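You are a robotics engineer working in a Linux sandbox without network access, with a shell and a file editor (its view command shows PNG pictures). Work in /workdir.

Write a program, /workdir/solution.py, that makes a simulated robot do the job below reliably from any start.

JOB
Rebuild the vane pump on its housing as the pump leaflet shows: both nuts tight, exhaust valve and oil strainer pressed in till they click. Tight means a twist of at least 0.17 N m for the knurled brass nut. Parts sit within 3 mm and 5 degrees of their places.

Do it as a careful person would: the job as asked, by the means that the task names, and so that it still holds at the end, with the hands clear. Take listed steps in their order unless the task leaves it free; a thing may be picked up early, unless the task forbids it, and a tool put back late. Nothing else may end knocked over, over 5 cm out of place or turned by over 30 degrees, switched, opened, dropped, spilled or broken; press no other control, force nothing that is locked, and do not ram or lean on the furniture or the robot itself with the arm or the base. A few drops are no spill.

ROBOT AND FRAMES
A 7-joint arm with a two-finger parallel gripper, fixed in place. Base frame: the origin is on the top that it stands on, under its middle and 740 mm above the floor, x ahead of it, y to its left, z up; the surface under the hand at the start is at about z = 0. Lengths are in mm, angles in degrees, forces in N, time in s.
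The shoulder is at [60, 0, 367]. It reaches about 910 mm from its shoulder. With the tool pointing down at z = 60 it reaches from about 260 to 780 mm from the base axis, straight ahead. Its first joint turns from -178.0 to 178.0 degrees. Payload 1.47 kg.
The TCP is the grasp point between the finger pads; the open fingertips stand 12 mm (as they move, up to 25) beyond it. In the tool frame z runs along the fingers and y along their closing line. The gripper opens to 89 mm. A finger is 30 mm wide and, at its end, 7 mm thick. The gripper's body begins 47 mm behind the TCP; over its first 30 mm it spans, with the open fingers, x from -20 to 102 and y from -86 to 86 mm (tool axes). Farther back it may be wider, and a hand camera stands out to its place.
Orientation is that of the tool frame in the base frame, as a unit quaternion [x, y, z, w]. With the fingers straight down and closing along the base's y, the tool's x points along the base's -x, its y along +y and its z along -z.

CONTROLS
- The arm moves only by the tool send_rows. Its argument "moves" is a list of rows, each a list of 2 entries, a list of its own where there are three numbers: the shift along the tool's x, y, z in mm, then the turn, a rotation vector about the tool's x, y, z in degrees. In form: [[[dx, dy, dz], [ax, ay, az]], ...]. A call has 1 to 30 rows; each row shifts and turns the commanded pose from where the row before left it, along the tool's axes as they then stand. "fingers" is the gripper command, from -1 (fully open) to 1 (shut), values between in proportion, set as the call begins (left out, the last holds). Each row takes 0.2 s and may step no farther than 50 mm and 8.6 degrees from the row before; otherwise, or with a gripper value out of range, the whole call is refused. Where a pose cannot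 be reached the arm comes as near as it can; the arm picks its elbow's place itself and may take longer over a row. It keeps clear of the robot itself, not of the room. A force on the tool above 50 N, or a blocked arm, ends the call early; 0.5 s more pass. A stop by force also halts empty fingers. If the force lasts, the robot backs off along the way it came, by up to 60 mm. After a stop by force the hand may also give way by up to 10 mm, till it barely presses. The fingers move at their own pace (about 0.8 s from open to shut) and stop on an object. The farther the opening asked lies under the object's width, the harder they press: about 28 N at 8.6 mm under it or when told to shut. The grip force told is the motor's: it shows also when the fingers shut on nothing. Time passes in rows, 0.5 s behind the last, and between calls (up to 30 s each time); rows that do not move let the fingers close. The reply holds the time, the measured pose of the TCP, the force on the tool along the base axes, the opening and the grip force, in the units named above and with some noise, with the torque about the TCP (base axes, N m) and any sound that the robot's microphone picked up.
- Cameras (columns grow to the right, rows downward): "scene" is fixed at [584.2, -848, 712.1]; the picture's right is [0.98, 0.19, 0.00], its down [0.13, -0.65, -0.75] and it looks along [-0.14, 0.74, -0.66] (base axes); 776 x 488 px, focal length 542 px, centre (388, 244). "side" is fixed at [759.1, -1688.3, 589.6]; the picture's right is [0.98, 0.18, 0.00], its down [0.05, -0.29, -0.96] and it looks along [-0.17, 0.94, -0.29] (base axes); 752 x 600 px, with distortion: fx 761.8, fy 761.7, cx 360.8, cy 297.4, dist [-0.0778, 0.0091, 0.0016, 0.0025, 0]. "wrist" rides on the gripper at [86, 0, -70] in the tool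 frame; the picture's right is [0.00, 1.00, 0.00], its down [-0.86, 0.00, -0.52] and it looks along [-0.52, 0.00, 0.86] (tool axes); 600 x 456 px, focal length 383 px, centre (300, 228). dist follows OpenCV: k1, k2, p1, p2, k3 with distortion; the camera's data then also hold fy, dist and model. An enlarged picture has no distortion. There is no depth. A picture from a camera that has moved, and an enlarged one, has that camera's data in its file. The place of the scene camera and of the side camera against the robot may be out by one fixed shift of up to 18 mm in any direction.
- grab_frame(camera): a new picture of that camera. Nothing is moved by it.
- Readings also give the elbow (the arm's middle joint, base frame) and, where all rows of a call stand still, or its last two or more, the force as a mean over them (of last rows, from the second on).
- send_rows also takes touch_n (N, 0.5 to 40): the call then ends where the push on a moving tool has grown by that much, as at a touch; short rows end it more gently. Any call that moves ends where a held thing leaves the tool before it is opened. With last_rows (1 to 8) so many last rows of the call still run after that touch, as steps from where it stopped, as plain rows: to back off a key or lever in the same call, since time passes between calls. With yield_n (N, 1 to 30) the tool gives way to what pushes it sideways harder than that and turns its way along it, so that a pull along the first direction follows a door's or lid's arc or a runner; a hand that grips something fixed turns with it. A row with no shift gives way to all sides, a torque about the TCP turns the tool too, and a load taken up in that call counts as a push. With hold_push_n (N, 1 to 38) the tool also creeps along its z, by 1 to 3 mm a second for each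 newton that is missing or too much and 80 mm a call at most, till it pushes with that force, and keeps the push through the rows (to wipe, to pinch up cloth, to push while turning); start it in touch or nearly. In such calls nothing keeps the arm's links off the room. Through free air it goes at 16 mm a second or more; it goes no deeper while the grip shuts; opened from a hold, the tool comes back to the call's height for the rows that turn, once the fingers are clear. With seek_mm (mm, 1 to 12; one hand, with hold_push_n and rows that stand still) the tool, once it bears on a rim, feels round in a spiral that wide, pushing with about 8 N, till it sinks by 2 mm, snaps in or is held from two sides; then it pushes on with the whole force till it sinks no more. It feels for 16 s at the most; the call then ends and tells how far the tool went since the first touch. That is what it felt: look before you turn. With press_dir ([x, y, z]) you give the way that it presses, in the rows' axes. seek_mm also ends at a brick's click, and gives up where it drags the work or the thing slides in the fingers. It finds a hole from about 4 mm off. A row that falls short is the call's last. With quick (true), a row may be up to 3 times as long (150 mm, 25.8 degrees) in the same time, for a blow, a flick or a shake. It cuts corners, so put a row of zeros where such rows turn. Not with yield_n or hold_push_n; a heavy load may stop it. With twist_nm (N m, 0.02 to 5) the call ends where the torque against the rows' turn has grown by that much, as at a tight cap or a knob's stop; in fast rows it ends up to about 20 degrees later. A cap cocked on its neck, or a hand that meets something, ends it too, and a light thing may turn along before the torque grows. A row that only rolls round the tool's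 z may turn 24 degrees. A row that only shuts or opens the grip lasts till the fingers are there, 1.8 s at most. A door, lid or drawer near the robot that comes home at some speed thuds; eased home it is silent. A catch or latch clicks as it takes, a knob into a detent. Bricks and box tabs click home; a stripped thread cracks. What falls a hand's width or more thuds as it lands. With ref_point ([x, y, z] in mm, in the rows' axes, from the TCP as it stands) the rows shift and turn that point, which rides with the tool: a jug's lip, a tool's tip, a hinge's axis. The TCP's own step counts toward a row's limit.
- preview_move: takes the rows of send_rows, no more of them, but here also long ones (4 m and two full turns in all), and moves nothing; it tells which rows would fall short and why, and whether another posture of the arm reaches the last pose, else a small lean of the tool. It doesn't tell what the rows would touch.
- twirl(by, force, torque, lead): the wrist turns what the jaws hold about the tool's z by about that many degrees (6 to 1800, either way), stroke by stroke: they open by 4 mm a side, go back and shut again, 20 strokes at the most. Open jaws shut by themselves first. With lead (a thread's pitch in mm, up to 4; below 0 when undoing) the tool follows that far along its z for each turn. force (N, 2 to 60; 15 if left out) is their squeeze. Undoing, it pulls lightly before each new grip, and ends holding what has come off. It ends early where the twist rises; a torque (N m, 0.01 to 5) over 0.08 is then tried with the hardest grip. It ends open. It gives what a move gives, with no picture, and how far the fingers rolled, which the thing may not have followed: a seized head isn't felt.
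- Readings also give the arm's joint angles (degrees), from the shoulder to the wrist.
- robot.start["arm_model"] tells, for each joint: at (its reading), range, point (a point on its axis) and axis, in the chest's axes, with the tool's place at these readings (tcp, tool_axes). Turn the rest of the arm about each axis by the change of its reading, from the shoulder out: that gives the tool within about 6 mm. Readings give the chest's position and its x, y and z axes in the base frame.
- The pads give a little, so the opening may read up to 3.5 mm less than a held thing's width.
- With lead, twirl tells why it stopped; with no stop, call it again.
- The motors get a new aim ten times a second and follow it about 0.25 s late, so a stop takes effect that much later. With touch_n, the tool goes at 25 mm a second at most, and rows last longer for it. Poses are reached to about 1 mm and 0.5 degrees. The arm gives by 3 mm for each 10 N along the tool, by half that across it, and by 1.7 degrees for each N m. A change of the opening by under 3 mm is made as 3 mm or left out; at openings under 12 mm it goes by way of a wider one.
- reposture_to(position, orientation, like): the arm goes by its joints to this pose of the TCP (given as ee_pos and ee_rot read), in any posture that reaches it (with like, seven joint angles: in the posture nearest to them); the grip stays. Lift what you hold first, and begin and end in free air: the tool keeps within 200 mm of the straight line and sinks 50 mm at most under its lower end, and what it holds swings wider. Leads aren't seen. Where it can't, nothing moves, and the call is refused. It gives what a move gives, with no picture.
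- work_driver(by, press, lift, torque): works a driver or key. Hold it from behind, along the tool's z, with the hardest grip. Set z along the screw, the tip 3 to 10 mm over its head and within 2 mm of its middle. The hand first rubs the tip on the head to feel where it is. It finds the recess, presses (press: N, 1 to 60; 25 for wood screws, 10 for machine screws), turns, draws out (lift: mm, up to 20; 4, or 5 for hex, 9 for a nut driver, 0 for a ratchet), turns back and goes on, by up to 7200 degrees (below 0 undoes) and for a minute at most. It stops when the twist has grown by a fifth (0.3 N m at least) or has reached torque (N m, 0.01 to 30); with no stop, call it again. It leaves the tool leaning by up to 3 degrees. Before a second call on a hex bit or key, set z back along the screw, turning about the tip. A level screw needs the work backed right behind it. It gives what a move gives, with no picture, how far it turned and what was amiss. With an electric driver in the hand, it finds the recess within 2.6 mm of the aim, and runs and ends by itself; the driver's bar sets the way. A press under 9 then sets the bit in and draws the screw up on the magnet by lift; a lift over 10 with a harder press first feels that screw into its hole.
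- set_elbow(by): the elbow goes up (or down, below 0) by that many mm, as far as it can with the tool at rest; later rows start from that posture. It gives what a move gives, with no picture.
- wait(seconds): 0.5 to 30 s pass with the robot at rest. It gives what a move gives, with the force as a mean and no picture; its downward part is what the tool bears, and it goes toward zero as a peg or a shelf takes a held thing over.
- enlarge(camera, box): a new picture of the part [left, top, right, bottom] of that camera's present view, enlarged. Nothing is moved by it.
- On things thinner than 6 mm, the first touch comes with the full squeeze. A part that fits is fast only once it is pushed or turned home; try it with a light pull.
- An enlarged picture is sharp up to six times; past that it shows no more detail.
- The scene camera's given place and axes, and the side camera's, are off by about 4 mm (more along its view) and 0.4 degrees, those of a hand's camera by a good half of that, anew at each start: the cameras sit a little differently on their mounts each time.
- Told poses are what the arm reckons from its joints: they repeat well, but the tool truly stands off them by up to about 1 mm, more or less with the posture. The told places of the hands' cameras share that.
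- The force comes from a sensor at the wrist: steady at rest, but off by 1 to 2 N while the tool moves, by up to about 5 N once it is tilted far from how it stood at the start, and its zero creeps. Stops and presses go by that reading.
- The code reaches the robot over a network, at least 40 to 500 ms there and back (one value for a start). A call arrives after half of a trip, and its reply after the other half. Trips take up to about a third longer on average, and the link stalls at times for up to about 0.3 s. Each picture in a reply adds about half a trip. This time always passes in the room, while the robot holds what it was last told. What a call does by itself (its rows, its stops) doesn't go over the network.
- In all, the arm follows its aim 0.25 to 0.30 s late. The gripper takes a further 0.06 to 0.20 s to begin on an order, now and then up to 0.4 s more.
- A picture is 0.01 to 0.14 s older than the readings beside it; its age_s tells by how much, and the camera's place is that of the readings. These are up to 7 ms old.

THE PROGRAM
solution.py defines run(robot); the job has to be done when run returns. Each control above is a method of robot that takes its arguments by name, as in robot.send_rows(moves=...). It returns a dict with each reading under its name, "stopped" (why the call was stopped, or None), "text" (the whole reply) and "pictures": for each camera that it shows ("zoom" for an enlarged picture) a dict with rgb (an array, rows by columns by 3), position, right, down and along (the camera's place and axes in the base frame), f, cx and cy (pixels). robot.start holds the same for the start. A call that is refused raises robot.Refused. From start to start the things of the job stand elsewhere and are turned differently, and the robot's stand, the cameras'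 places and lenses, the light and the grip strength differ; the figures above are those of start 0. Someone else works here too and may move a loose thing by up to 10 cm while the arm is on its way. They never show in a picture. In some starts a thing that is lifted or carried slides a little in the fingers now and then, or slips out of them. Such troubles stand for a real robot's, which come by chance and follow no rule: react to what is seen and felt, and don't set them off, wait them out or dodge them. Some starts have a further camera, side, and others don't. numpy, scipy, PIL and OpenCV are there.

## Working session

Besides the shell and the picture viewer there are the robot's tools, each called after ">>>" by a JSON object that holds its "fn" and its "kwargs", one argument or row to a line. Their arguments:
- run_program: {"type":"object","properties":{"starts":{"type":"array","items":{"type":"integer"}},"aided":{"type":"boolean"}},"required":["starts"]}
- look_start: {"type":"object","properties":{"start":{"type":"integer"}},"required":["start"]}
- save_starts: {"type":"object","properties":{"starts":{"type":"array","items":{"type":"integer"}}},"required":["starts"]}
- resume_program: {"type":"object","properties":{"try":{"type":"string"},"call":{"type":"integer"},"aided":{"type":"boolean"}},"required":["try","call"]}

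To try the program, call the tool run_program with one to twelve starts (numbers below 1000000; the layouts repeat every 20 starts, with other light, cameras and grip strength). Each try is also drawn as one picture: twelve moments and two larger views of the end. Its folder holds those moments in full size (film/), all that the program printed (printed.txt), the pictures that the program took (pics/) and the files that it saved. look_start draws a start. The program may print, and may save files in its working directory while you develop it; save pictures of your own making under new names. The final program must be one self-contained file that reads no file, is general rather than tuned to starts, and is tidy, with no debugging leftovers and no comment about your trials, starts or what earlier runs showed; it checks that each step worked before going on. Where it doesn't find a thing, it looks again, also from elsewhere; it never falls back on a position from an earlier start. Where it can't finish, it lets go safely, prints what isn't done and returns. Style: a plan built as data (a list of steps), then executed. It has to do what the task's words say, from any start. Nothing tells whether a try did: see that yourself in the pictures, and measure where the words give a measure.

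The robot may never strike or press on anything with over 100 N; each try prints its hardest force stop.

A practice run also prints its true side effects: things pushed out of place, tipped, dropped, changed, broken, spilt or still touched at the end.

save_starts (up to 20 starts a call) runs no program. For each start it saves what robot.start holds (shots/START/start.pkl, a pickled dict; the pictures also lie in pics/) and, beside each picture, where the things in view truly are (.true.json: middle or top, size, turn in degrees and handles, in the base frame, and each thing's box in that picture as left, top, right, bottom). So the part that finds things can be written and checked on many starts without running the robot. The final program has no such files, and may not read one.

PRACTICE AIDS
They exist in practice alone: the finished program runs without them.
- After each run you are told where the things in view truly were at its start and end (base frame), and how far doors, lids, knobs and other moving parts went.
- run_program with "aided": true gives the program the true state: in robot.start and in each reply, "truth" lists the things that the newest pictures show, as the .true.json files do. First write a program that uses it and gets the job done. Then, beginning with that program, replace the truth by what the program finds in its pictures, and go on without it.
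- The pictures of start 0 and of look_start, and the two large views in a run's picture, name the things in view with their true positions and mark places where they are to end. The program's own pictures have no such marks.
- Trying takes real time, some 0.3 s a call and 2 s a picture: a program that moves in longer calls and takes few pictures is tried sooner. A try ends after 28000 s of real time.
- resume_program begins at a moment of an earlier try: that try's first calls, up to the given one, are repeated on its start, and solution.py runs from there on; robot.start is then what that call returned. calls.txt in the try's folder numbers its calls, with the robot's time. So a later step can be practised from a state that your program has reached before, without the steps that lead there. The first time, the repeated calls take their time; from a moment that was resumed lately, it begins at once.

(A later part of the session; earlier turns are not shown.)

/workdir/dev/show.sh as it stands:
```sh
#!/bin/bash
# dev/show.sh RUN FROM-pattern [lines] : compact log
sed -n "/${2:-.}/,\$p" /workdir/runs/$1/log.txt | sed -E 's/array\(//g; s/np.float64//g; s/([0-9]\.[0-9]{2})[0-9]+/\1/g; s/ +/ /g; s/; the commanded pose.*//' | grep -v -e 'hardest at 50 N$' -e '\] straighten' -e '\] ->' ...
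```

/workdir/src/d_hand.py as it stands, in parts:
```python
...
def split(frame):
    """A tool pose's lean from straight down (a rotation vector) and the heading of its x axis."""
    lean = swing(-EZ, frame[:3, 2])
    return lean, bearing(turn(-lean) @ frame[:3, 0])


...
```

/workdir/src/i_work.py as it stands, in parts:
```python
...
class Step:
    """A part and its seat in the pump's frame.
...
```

View /workdir/v/m.png

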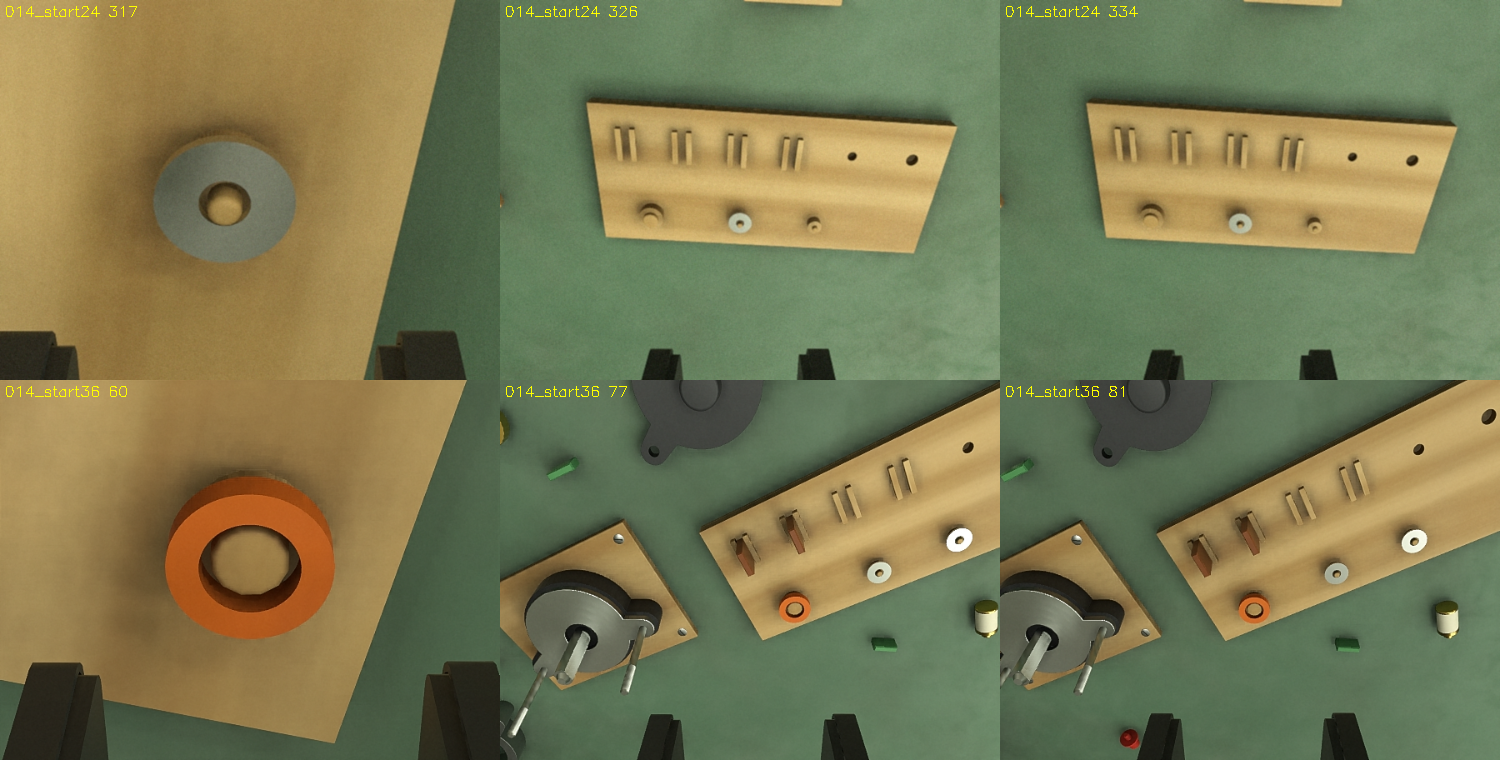

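```bash
cd /workdir && cat > dev/slides.py <<'E'
import re,sys,glob
num=lambda s:[float(x) for x in re.findall(r'-?\d+\.?\d*(?:e-?\d+)?',s)]
for f in sorted(sum((glob.glob(f'/workdir/runs/{a}*/log.txt') for a in sys.argv[1:]),[])):
    out=[];name=''
    for l in open(f):
        m=re.match(r'\[(\d+) \d+s\]\s+(\S+)(.*)',l)
        if not m: continue
        n,k,r=m.groups()
        if k=='grasp': name=re.match(r'\s*([a-z ]+)',r)[1].strip()
        if k=='slid?':
            v=num(r)
            if max(map(abs,v[:3]))>1.2 or abs(v[4])>5: out.append(f'{n} {name} slid {v[0]},{v[2]} rot{v[4]} q{v[6]}')
        if k=='held' and num(r)[6]<.55: out.append(f'{n} {name} q{num(r)[6]}')
        if 'left the tool' in r and k=='>': out.append(f'{n} {name} OUT')
        if k=='remedy': out.append(f'{n} {name} remedy {num(r)[0]}')
    print(f.split('/')[-2],' | '.join(out))
E
python3 dev/slides.py 013 014; dev/show.sh 014_start39 '135 254s' 75 | grep -v -e noway -e '] pump' -e sight -e ' lower' -e gripped| cut -c1-110 | head -48
```

```text
013_start21 62 shaft seal OUT | 78 tall rotor remedy -0.19 | 129 brown vane remedy 7.35 | 150 brown vane slid -0.23,-1.89 rot1.06 q0.78 | 153 brown vane remedy 7.6
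013_start22 45 shaft seal remedy 4.72 | 97 tall rotor remedy -0.87 | 166 brown vane remedy 8.22 | 211 middle plate remedy -2.65 | 228 short rotor remedy 0.2 | 245 short ring remedy 0.09 | 309 green vane q0.2 | 309 green vane slid 0.41,-1.88 rot1.29 q0.25 | 344 washer remedy 1.67 | 374 washer remedy 2.67
013_start23 69 shaft seal remedy 4.55 | 95 tall rotor remedy 0.2 | 113 tall ring remedy -0.07 | 177 brown vane q0.52 | 177 brown vane slid -0.27,-2.16 rot2.5 q0.64
013_start25 83 shaft seal remedy 5.23 | 127 tall ring remedy -0.62 | 147 brown vane q0.53 | 147 brown vane slid -0.03,0.32 rot-5.01 q0.68 | 150 brown vane remedy 7.19 | 206 short rotor remedy 0.34
013_start32 84 shaft seal remedy 5.19 | 188 brown vane q0.2 | 191 brown vane remedy 7.68 | 226 short rotor remedy 0.29 | 279 short ring remedy -0.15 | 317 green vane q0.2 | 317 green vane slid -0.81,5.13 rot-0.76 q0.24 | 381 washer remedy 1.93
013_start37 74 shaft seal remedy 55.57 | 75 shaft seal remedy 55.77 | 76 shaft seal remedy 5.57 | 98 tall rotor OUT | 203 brown vane q0.2 | 222 middle plate remedy 0.0
014_start21 93 tall rotor remedy -0.06 | 147 brown vane slid -0.25,-1.46 rot-1.58 q0.76 | 188 short rotor remedy 0.08 | 307 washer remedy 1.62 | 323 washer remedy 1.19 | 366 knurled nut remedy 6.25
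014_start24 94 tall rotor remedy -0.6 | 113 tall ring remedy -1.79 | 152 brown vane q0.2 | 206 short ring remedy -1.1 | 273 green vane q0.15 | 273 green vane slid -1.3,10.04 rot0.98 q0.25 | 295 end cover remedy 0.76 | 321 washer OUT
014_start25 54 shaft seal remedy 5.2 | 107 tall ring remedy -0.31 | 144 brown vane slid -0.31,-2.43 rot-0.5 q0.66 | 168 middle plate remedy 0.03 | 185 short rotor remedy -0.11 | 239 green vane slid 0.17,2.47 rot5.3 q0.73 | 259 green vane q0.2 | 259 green vane slid -1.28,8.89 rot-0.05 q0.35 | 294 washer remedy 1.3 | 313 washer remedy 1.42 | 333 knurled nut remedy 5.77 | 357 knurled nut remedy 5.69 | 387 oil strainer remedy 0.83
014_start29 90 shaft seal remedy 5.25 | 120 tall rotor q0.19 | 120 tall rotor slid 0.05,5.38 rot0.42 q0.91 | 157 brown vane OUT | 184 brown vane remedy 8.41 | 278 short rotor q0.05 | 278 short rotor slid 0.27,5.15 rot-0.66 q0.84 | 281 short rotor remedy 0.21 | 316 green vane q0.5 | 316 green vane slid -0.09,-0.37 rot-5.33 q1.0 | 355 green vane q0.3 | 390 washer remedy 1.03 | 406 washer remedy 0.87
014_start34 77 shaft seal remedy 5.88 | 108 tall rotor q0.18 | 108 tall rotor slid 1.17,5.32 rot-2.2 q0.83 | 128 tall ring remedy 0.75 | 148 brown vane remedy 6.58 | 189 middle plate remedy -3.91 | 276 end cover q0.08 | 276 end cover slid -0.43,5.01 rot0.09 q0.95 | 329 knurled nut remedy 5.66 | 360 knurled nut remedy 6.29 | 383 oil strainer OUT | 400 oil strainer OUT
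014_start36 66 shaft seal OUT
014_start37 91 shaft seal remedy 4.29 | 184 brown vane q0.2 | 254 green vane q0.5 | 328 green vane q0.5 | 328 green vane slid -0.09,0.55 rot-18.04 q1.0 | 349 green vane q0.5 | 349 green vane slid -0.21,-1.29 rot5.19 q1.0 | 373 green vane q0.5 | 373 green vane slid -0.34,-1.11 rot5.58 q1.0 | 395 green vane q0.5 | 416 green vane slid 0.56,1.45 rot-7.95 q0.95 | 438 green vane q0.2 | 438 green vane slid -1.24,9.74 rot0.99 q0.3 | 474 washer q0.52 | 493 washer remedy 2.02
014_start39 92 tall rotor q0.47 | 92 tall rotor slid -0.13,2.22 rot0.05 q0.9 | 111 tall ring q0.18 | 111 tall ring slid 0.8,1.81 rot-0.2 q0.33 | 133 tall ring q0.08 | 133 tall ring slid -0.01,6.55 rot-1.09 q0.75 | 135 tall ring OUT | 151 brown vane OUT | 207 brown vane OUT | 305 green vane q0.43 | 328 green vane q0.5 | 350 green vane q0.2 | 385 washer remedy 1.31 | 401 washer remedy 1.46 | 449 knurled nut remedy 5.98 | 474 oil strainer OUT
[135 254s] > send_rows stopped in row 18: the held thing left the tool
[135 254s] TROUBLE the tall ring has left the fingers
[139 257s] ===== brown vane
[143 261s] verify brown vane [ 243.16 -400.75 24.65] 0.82 True
[143 261s] saw brown vane [ 243.16 -400.75 24.65] 0 1.82
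[143 261s] saw brown vane [ 243.51 -440.37 24.65] 0 0.7
[146 270s] grasp brown vane 5 [ 8. 0. 22.06] pick 8.0 -1.8 place 8.0 -89.52
[147 270s] hover [ 243.51 -400.61 24.65] [0.35 0.15 0. ] 0.59
[151 279s] > send_rows stopped in row 8: the held thing left the tool
[151 279s] TROUBLE the arm stopped short (stopped in row 8: the held thing left the tool
[155 284s] verify brown vane [ 243.62 -440.79 24.65] 0.78 True
[155 284s] saw brown vane [ 243.62 -440.79 24.65] 0 1.78
[157 289s] grasp brown vane 5 [ 8. 0. 22.06] pick 8.0 2.38 place 8.0 -89.52
[158 289s] hover [ 243.75 -440.69 24.65] [0.13 0.1 0. ] 0.86
[165 302s] held [0.09 0.03 0.05] [-0.01 0. 0.14] 0.87
[170 314s] ===== brown vane
[173 317s] saw brown vane [ 218.4 -381.33 14.5 ] 1 0.97
[176 321s] verify brown vane [ 218.48 -381.33 14.5 ] 0.82 True
[176 321s] saw brown vane [ 218.48 -381.33 14.5 ] 1 1.82
[177 321s] restage 1 [0]
[180 328s] grasp brown vane 20 [-12.5 0. 22.43] pick 56.0 165.08 place 34.0 -90.0
[181 328s] hover [ 218.38 -381.35 14.51] [-0.1 -0.02 0. ] 0.85
[188 343s] held [-0.31 -0.07 -0.06] [ 0. -0. -0.13] 0.64
[188 343s] slid? [ 0.21 -0.01 0.34] [ 0.01 -4.98 -0.15] 1.0
[196 356s] saw brown vane [ -23.6 -404.37 12.65] 0 0.7
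[199 360s] verify brown vane [ -24.17 -404.64 12.65] 0.57 True
[199 360s] saw brown vane [ -24.17 -404.64 12.65] 0 1.57
[202 364s] grasp brown vane 5 [11. 0. 21.64] pick 8.0 -2.07 place 8.0 90.48
[203 364s] hover [ -23.84 -404.37 12.65] [0.32 0.27 0. ] 0.99
[207 372s] > send_rows stopped in row 5: the held thing left the tool
[207 372s] TROUBLE the arm stopped short (stopped in row 5: the held thing left the tool
[212 378s] saw brown vane [ -22.33 -405.01 12.65] 0 0.9
[215 380s] verify brown vane [ -22.45 -405. 12.65] 0.75 True
[215 380s] saw brown vane [ -22.45 -405. 12.65] 0 1.75
[217 384s] grasp brown vane 5 [11. 0. 21.64] pick 8.0 -1.75 place 8.0 90.48
[218 384s] hover [ -22.21 -404.77 12.65] [ 0.24 0.23 -0. ] 1.0
[225 397s] held [-0.28 -0.08 -0.05] [ 0. -0. -0.19] 0.86
[235 419s] ===== middle plate
[238 428s] grasp middle plate 81.6 [ 0. 0. 10.37] pick 0.0 -62.91 place 0.0 -69.87
[239 428s] hover [ 375.86 -609.43 15. ] [ 0.08 -0.08 -0.01] 0.9
[246 440s] held [-0.37 0.05 -0.26] [-0.01 -0.01 0.13] 0.78
[246 440s] slid? [-0.26 0.01 -0.38] [-0.01 0.05 0.1 ] 0.8
[252 453s] ===== short rotor
[256 461s] grasp short rotor 54 [ 0. 0. 13.97] pick 0.0 -29.9 place 0.0 -49.87
[257 461s] hover [341.04 90.39 7.92] [-0.19 0.48 0.02] 0.97
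[265 474s] held [ 0.32 -0.01 -0.19] [-0. -0.03 0.33] 0.99
```

```bash
cd /workdir
cat > dev/align.py <<'E'
import re,sys,glob,numpy as np
np.set_printoptions(precision=2,suppress=True,linewidth=200)
num=lambda s:np.array([float(x) for x in re.findall(r'-?\d+\.?\d*(?:e-?\d+)?',s)])
R=[];A=[]
for f in sorted(sum((glob.glob(f'/workdir/runs/{a}*/log.txt') for a in sys.argv[1:]),[])):
    calls={int(l.split()[0]):l for l in open(f.replace('log.txt','rcalls.txt')) if l[0].isdigit()}
    pos=lambda n:num(calls[n].split('}')[1])[:3]
    for l in open(f):
        m=re.match(r'\[(\d+) \d+s\]\s+(\S+)(.*)',l)
        if not m: continue
        n,k,r=m.groups();n=int(n)
        if k=='grasp': name=re.match(r'\s*([a-z ]+)',r)[1].strip();tilt,head=num(r)[-2:]
        if k=='held': held=num(r)[:3]
        if k=='pump': pump=num(r)[:2]
        if k=='lower':
            e=num(r)[:3];goal=pos(n)-e;az=np.arctan2(goal[1],goal[0]-60);rot=lambda v,a:np.array([v[0]*np.cos(a)+v[1]*np.sin(a),-v[0]*np.sin(a)+v[1]*np.cos(a)])
            before=rot(pos(n-1)-goal,az);hit='seek_mm' in calls.get(n+1,'')
            A.append((*before,*rot(e,az),hit))
            if hit:
                d=pos(n+1)-goal
                R.append((*before,*rot(e,az),*rot(d,az),*rot(d,np.radians(head)),*rot(pump,az),held[0]))
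                if 'v' in sys.argv: print(f.split('/')[-2][4:],name[:12],round(tilt),round(head-np.degrees(az)),np.array(R[-1]).round(1))
R=np.array(R);A=np.array(A)
print('hits',len(R),'of',len(A),' before(r,t) touch(r,t) after(r,t) after(tool) pumpcorr(r,t) heldx');print(R.mean(0));print(R.std(0))
print('all before/end',A.mean(0),A.std(0),'corr',np.corrcoef(A[:,0],A[:,2])[0,1].round(2),np.corrcoef(A[:,1],A[:,3])[0,1].round(2), 'hits corr',np.corrcoef(R[:,0],R[:,2])[0,1].round(2),np.corrcoef(R[:,1],R[:,3])[0,1].round(2))
E
python3 dev/align.py 014 v; python3 dev/align.py 013 014
```

```text
start21 tall rotor 24 56 [-0.  -0.6 -0.4  0.1 -0.4 -0.7 -0.8 -0.1  0.   0.1 -0.3]
start21 short rotor 24 -33 [ 0.4  0.4  0.1  0.1 -0.5 -0.3 -0.2 -0.5 -0.2  0.3 -0.3]
start21 washer 0 -6 [-0.6 -0.   0.3  0.3 -1.3 -0.2 -1.2 -0.4 -0.  -0.  -0.2]
start21 washer 0 2 [-0.1  0.3  0.3 -0.  -1.   0.5 -1.   0.5  0.2  0.1 -0.3]
start21 knurled nut 0 2 [-0.   0.  -0.1  0.1 -0.7 -0.5 -0.7 -0.5  0.2  0.3 -0.2]
start24 tall rotor 16 -56 [-0.5  0.5 -0.2 -0.1 -0.5  0.8 -1.   0.   0.2 -0.3 -0.2]
start24 tall ring 0 -27 [-1.1 -0.4 -0.6 -0.  -0.  -0.   0.  -0.   0.2 -0.1 -0.3]
start24 short ring 8 -27 [ 0.2  0.1 -0.3  0.1 -0.4 -0.1 -0.3 -0.3  0.6  0.1  0.4]
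start24 end cover 0 3 [ 0.2 -0.  -0.5  0.  -0.3  0.8 -0.2  0.9  0.5  0.   0.5]
start25 shaft seal 0 -3 [-0.2  0.1  0.3 -0.1 -1.5 -0.1 -1.4 -0.2 -0.1  0.1 -0.6]
start25 tall ring 16 136 [-0.  -0.4  0.2 -0.9  1.  -1.  -1.4  0.1  0.  -0.1 -0.4]
start25 middle plate 8 -14 [ 0.2 -0.3  0.7 -0.2  0.1 -0.3  0.1 -0.3 -0.1  0.1  0.1]
start25 short rotor 0 -3 [ 0.2 -0.8  0.2  0.4 -0.4 -0.7 -0.4 -0.7 -0.   0.1 -0.5]
start25 washer 0 -6 [ 0.1 -0.1  0.1  0.4 -1.1  0.3 -1.1  0.2 -0.1  0.2 -0.2]
start25 washer 0 2 [-0.5 -0.1  0.4  0.1 -0.9 -0.4 -0.9 -0.3 -0.   0.2 -0. ]
start25 knurled nut 0 -6 [-0.6 -0.4  1.1 -0.2 -0.8  0.2 -0.8  0.1  0.3  0.1  0. ]
start25 knurled nut 0 2 [-0.4 -0.3 -0.  -0.3 -0.6  0.1 -0.6  0.1  0.1 -0.  -0.3]
start25 oil strainer 34 10 [-0.7  0.2  0.1 -0.3  0.9  0.4  0.9  0.2  0.3  0.3 -0.4]
start29 shaft seal 0 -3 [ 0.4  0.4  0.4  0.2 -1.   0.  -1.  -0.   0.1  0.2 -0.7]
start29 brown vane 8 -35 [-0.2 -0.7  0.7  0.6  1.5 -1.1  1.8 -0.   0.   0.3 -0.1]
start29 short rotor 0 -13 [-0.5 -0.1  0.7  0.3 -0.1 -0.3 -0.  -0.3  0.1  0.2  0.3]
start29 washer 0 -6 [-0.9  0.4  0.3 -0.2 -0.7  0.  -0.7 -0.   0.3 -0.  -0.1]
start29 washer 0 2 [ 0.4  0.   0.4 -0.3  1.3 -0.2  1.3 -0.2 -0.   0.  -0.1]
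start34 shaft seal 0 -3 [-0.1  0.   0.4  0.2 -1.8  0.3 -1.8  0.2 -0.   0.2 -0.4]
start34 tall ring 16 -71 [-0.1  0.5  0.2 -0.5  0.1 -0.8  0.8 -0.1 -0.3  0.3 -0.9]
start34 brown vane 8 -35 [-0.3  0.4  0.9 -0.5 -0.6  1.2 -1.2  0.6 -0.1 -0.1 -0.4]
start34 middle plate 16 -14 [-0.3  0.9  0.3 -0.3 -1.1  0.1 -1.1 -0.1 -0.2  0.1 -0.2]
start34 knurled nut 0 -6 [-0.7 -0.3  0.3 -0.1 -1.  -0.3 -1.  -0.4 -0.   0.3 -0.1]
start34 knurled nut 0 2 [-0.4  0.   0.2 -0.3 -0.5 -0.4 -0.5 -0.4 -0.   0.4 -0.2]
start37 shaft seal 0 5 [-0.6 -0.4  0.1  0.5 -0.   0.  -0.   0.   0.   0.1 -0.2]
start37 washer 0 -6 [-1.2  0.2  0.1 -0.   0.1 -0.8  0.1 -0.8 -0.   0.   0.2]
start39 washer 0 5 [ 0.2  0.   0.7 -0.  -1.1  0.  -1.1  0.1 -0.2  0.1 -0.1]
start39 washer 0 0 [-0.1 -0.2  0.3 -0.1 -0.6  0.4 -0.6  0.4  0.1  0.1 -0.2]
start39 knurled nut 8 16 [-0.2 -0.1  0.6 -0.1 -0.9  0.  -0.8  0.3  0.2 -0.   0.2]
hits 34 of 125  before(r,t) touch(r,t) after(r,t) after(tool) pumpcorr(r,t) heldx
[-0.24 -0.02  0.24 -0.04 -0.43 -0.09 -0.5  -0.06  0.06  0.1  -0.17]
[0.41 0.37 0.38 0.31 0.73 0.51 0.79 0.35 0.19 0.15 0.29]
all before/end [-0.16 -0.01  0.19 -0.    0.27] [0.44 0.35 0.45 0.33 0.44] corr -0.11 -0.25 hits corr 0.04 -0.34
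hits 59 of 196  before(r,t) touch(r,t) after(r,t) after(tool) pumpcorr(r,t) heldx
[-0.29 -0.06  0.3  -0.04 -0.38 -0.11 -0.48 -0.07  0.    0.03 -0.17]
[0.42 0.36 0.39 0.3  0.74 0.57 0.75 0.47 0.21 0.21 0.27]
all before/end [-0.17 -0.    0.17  0.02  0.3 ] [0.43 0.35 0.47 0.33 0.46] corr -0.19 -0.14 hits corr -0.31 -0.23
```

```bash
cd /workdir
dev/show.sh 014_start37 '===== green' 200 | sed '/===== end/,$d' | grep -v -e noway -e '] pump' -e 'saw' -e gripped| sed 's/green vane//' | cut -c1-100 | head -75
```

```text
[239 553s] ===== 
[242 556s] verify  [ 284.38 -453.95 15.65] 0.85 True
[243 556s] restage 0 [0]
[246 571s] grasp  20 [-12.5 0. 20.99] pick 0.0 -31.37 place 0.0 -91.37
[247 571s] hover [ 284.48 -453.54 15.65] [0.11 0.41 0. ] 0.98
[254 586s] held [0.08 0. 0.03] [-0. 0. 0.08] 0.5
[254 586s] slid? [-0.03 0. 0.14] [ 0. -3.92 0.18] 1.0
[256 593s] lower [ 0.03 -0.28 1.08] [-0.5 0.8 0.1] True
[264 605s] verify  [ 113.67 -409.13 7.64] 0.82 True
[267 616s] grasp  5 [ 8. 0. 22.04] pick 8.0 178.09 place 8.0 -89.87
[268 616s] hover [ 113.48 -409.03 7.64] [-0.2 0.09 0. ] 1.0
[275 631s] held [-0.15 -0.03 -0.06] [ 0. -0. -0.06] 0.87
[277 638s] lower [ 0.48 0.24 -0.73] [-0.4 0.7 0.1] True
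[280 643s] sight 0 [ 0.31 -0.15 -0.02 0. 0. 0.32] 0.81 1.0
[280 643s] ===== 
[283 647s] verify  [ 236.99 -498.73 2.5 ] 0.54 False
[289 656s] verify  [ 237.09 -498.61 2.5 ] 0.74 True
[290 656s] restage 1 [1]
[293 694s] grasp  20 [12.5 0. 22.43] pick 32.0 -80.99 place 32.0 -20.99
[294 694s] hover [ 237.17 -499.33 2.51] [ 0.09 -0.72 0. ] 0.83
[301 710s] held [-0.25 0. -0.05] [ 0. -0. -0.03] 0.68
[301 710s] slid? [-0.52 0. -0.61] [ 0. 3.15 -0.04] 1.0
[303 716s] lower [ 0.91 -0.23 1.99] [-0.3 0.5 -0.3] True
[317 737s] verify  [ -47.91 -395.93 2.5 ] 0.82 True
[318 737s] restage 1 [0]
[320 748s] grasp  20 [-12.5 0. 22.13] pick 64.0 159.94 place 26.0 -90.0
[321 748s] hover [ -48.61 -396.07 2.51] [-0.7 -0.14 0. ] 0.72
[328 764s] held [-0.23 -0. -0.09] [-0. -0. 0.13] 0.5
[328 764s] slid? [-0.09 0. 0.55] [ 0.03 -18.04 0.31] 1.0
[330 771s] lower [ 0.7 -0.04 -1.39] [-0.4 0. -0.4] False
[338 783s] verify  [ 14.81 -433.13 2.48] 0.72 True
[339 783s] restage 1 [1]
[341 820s] grasp  20 [ 0. 0. 21.49] pick 0.0 -94.76 place 0.0 -94.76
[342 820s] hover [ 14.51 -433.27 2.49] [-0.3 -0.14 0. ] 0.72
[349 833s] held [-0.38 -0. -0.14] [-0. -0. 0.15] 0.5
[349 833s] slid? [-0.21 -0. -1.29] [-0. 5.19 0.23] 1.0
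[351 839s] lower [0.15 0.27 2.88] [-0.7 0.1 -0.3] True
[359 851s] verify  [ 18.38 -510.45 2.52] 0.59 True
[360 851s] restage 1 [1]
[362 888s] grasp  20 [11. 0. 22.02] pick 8.0 -95.44 place 8.0 -15.44
[363 888s] hover [ 17.97 -509.65 2.52] [-0.41 0.79 0. ] 0.78
[367 898s] TROUBLE there is no clear way for the arm
[373 906s] held [-0.19 -0. -0.06] [-0. -0. 0.03] 0.5
[373 906s] slid? [-0.34 -0. -1.11] [-0. 5.58 0.12] 1.0
[375 912s] lower [-0.52 0.06 2.44] [-0.5 0.4 0.2] True
[384 926s] verify  [ 52.21 -570.06 2.48] 0.79 True
[385 926s] restage 1 [1]
[387 962s] grasp  20 [ 0. 0. 21.49] pick 0.0 -15.13 place 0.0 -95.13
[388 962s] hover [ 52.55 -569.86 2.48] [0.33 0.2 0. ] 0.73
[395 977s] held [-0.04 -0. -0.02] [-0. -0. 0.14] 0.5
[395 977s] slid? [-0.14 0. -0.76] [-0. 4.49 0.23] 1.0
[397 983s] lower [-0.69 -0.43 2.14] [-0.7 0. -0.4] True
[405 996s] verify  [ -6.92 -637.93 2.51] 0.68 True
[406 996s] restage 1 [0]
[408 1006s] grasp  20 [-12.5 0. 22.1] pick 64.0 -94.97 place 26.0 -30.0
[409 1006s] hover [ -6.61 -635.75 2.52] [0.31 2.19 0. ] 0.91
[416 1021s] held [ 0.66 -0. 0.22] [ 0. 0. -0.19] 0.62
[416 1021s] slid? [ 0.56 -0.02 1.45] [ 0.01 -7.95 -0.64] 0.95
[418 1028s] lower [-0.67 -0.21 -2.62] [-0.8 0.1 -0.4] False
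[427 1042s] verify  [ 66.95 -613.03 7.65] 0.72 True
[430 1049s] grasp  5 [-4. 0. 22.6] pick 8.0 -118.11 place 8.0 -89.87
[431 1049s] hover [ 66.29 -613.2 7.65] [-0.66 -0.17 0. ] 0.7
[438 1064s] held [0.03 0. 0.01] [-0. 0. 0.] 0.2
[438 1064s] slid? [-1.24 0.01 9.74] [-0. 0.99 0.04] 0.3
[440 1072s] lower [-0.14 -0.93 -0.41] [-0.9 -0.6 0. ] True
[443 1077s] sight 0 [ 0.01 -0.18 -0.01 0. 0. 0. ] 0.72 1.0
```

```bash
cd /workdir && ls src dev && wc -l src/*
```

```text
dev:
align.py
base.py
build.py
ed.py
fitdims.py
hooks.py
i_work_pecks.py
lib.py
measure.py
mont.py
pic.py
rc.sh
rect.py
resume.sh
show.sh
slides.py
t_look.py
t_plan.py
t_scene.py
t_spot.py
t_spot0.py
t_why.py

src:
a_geom.py
b_shapes.py
c_parts.py
d_hand.py
e_vision.py
f_arm.py
g_world.py
h_grasp.py
i_work.py
z_run.py
    86 src/a_geom.py
   204 src/b_shapes.py
   186 src/c_parts.py
   185 src/d_hand.py
   281 src/e_vision.py
   224 src/f_arm.py
   402 src/g_world.py
   152 src/h_grasp.py
   406 src/i_work.py
    33 src/z_run.py
  2159 total
```

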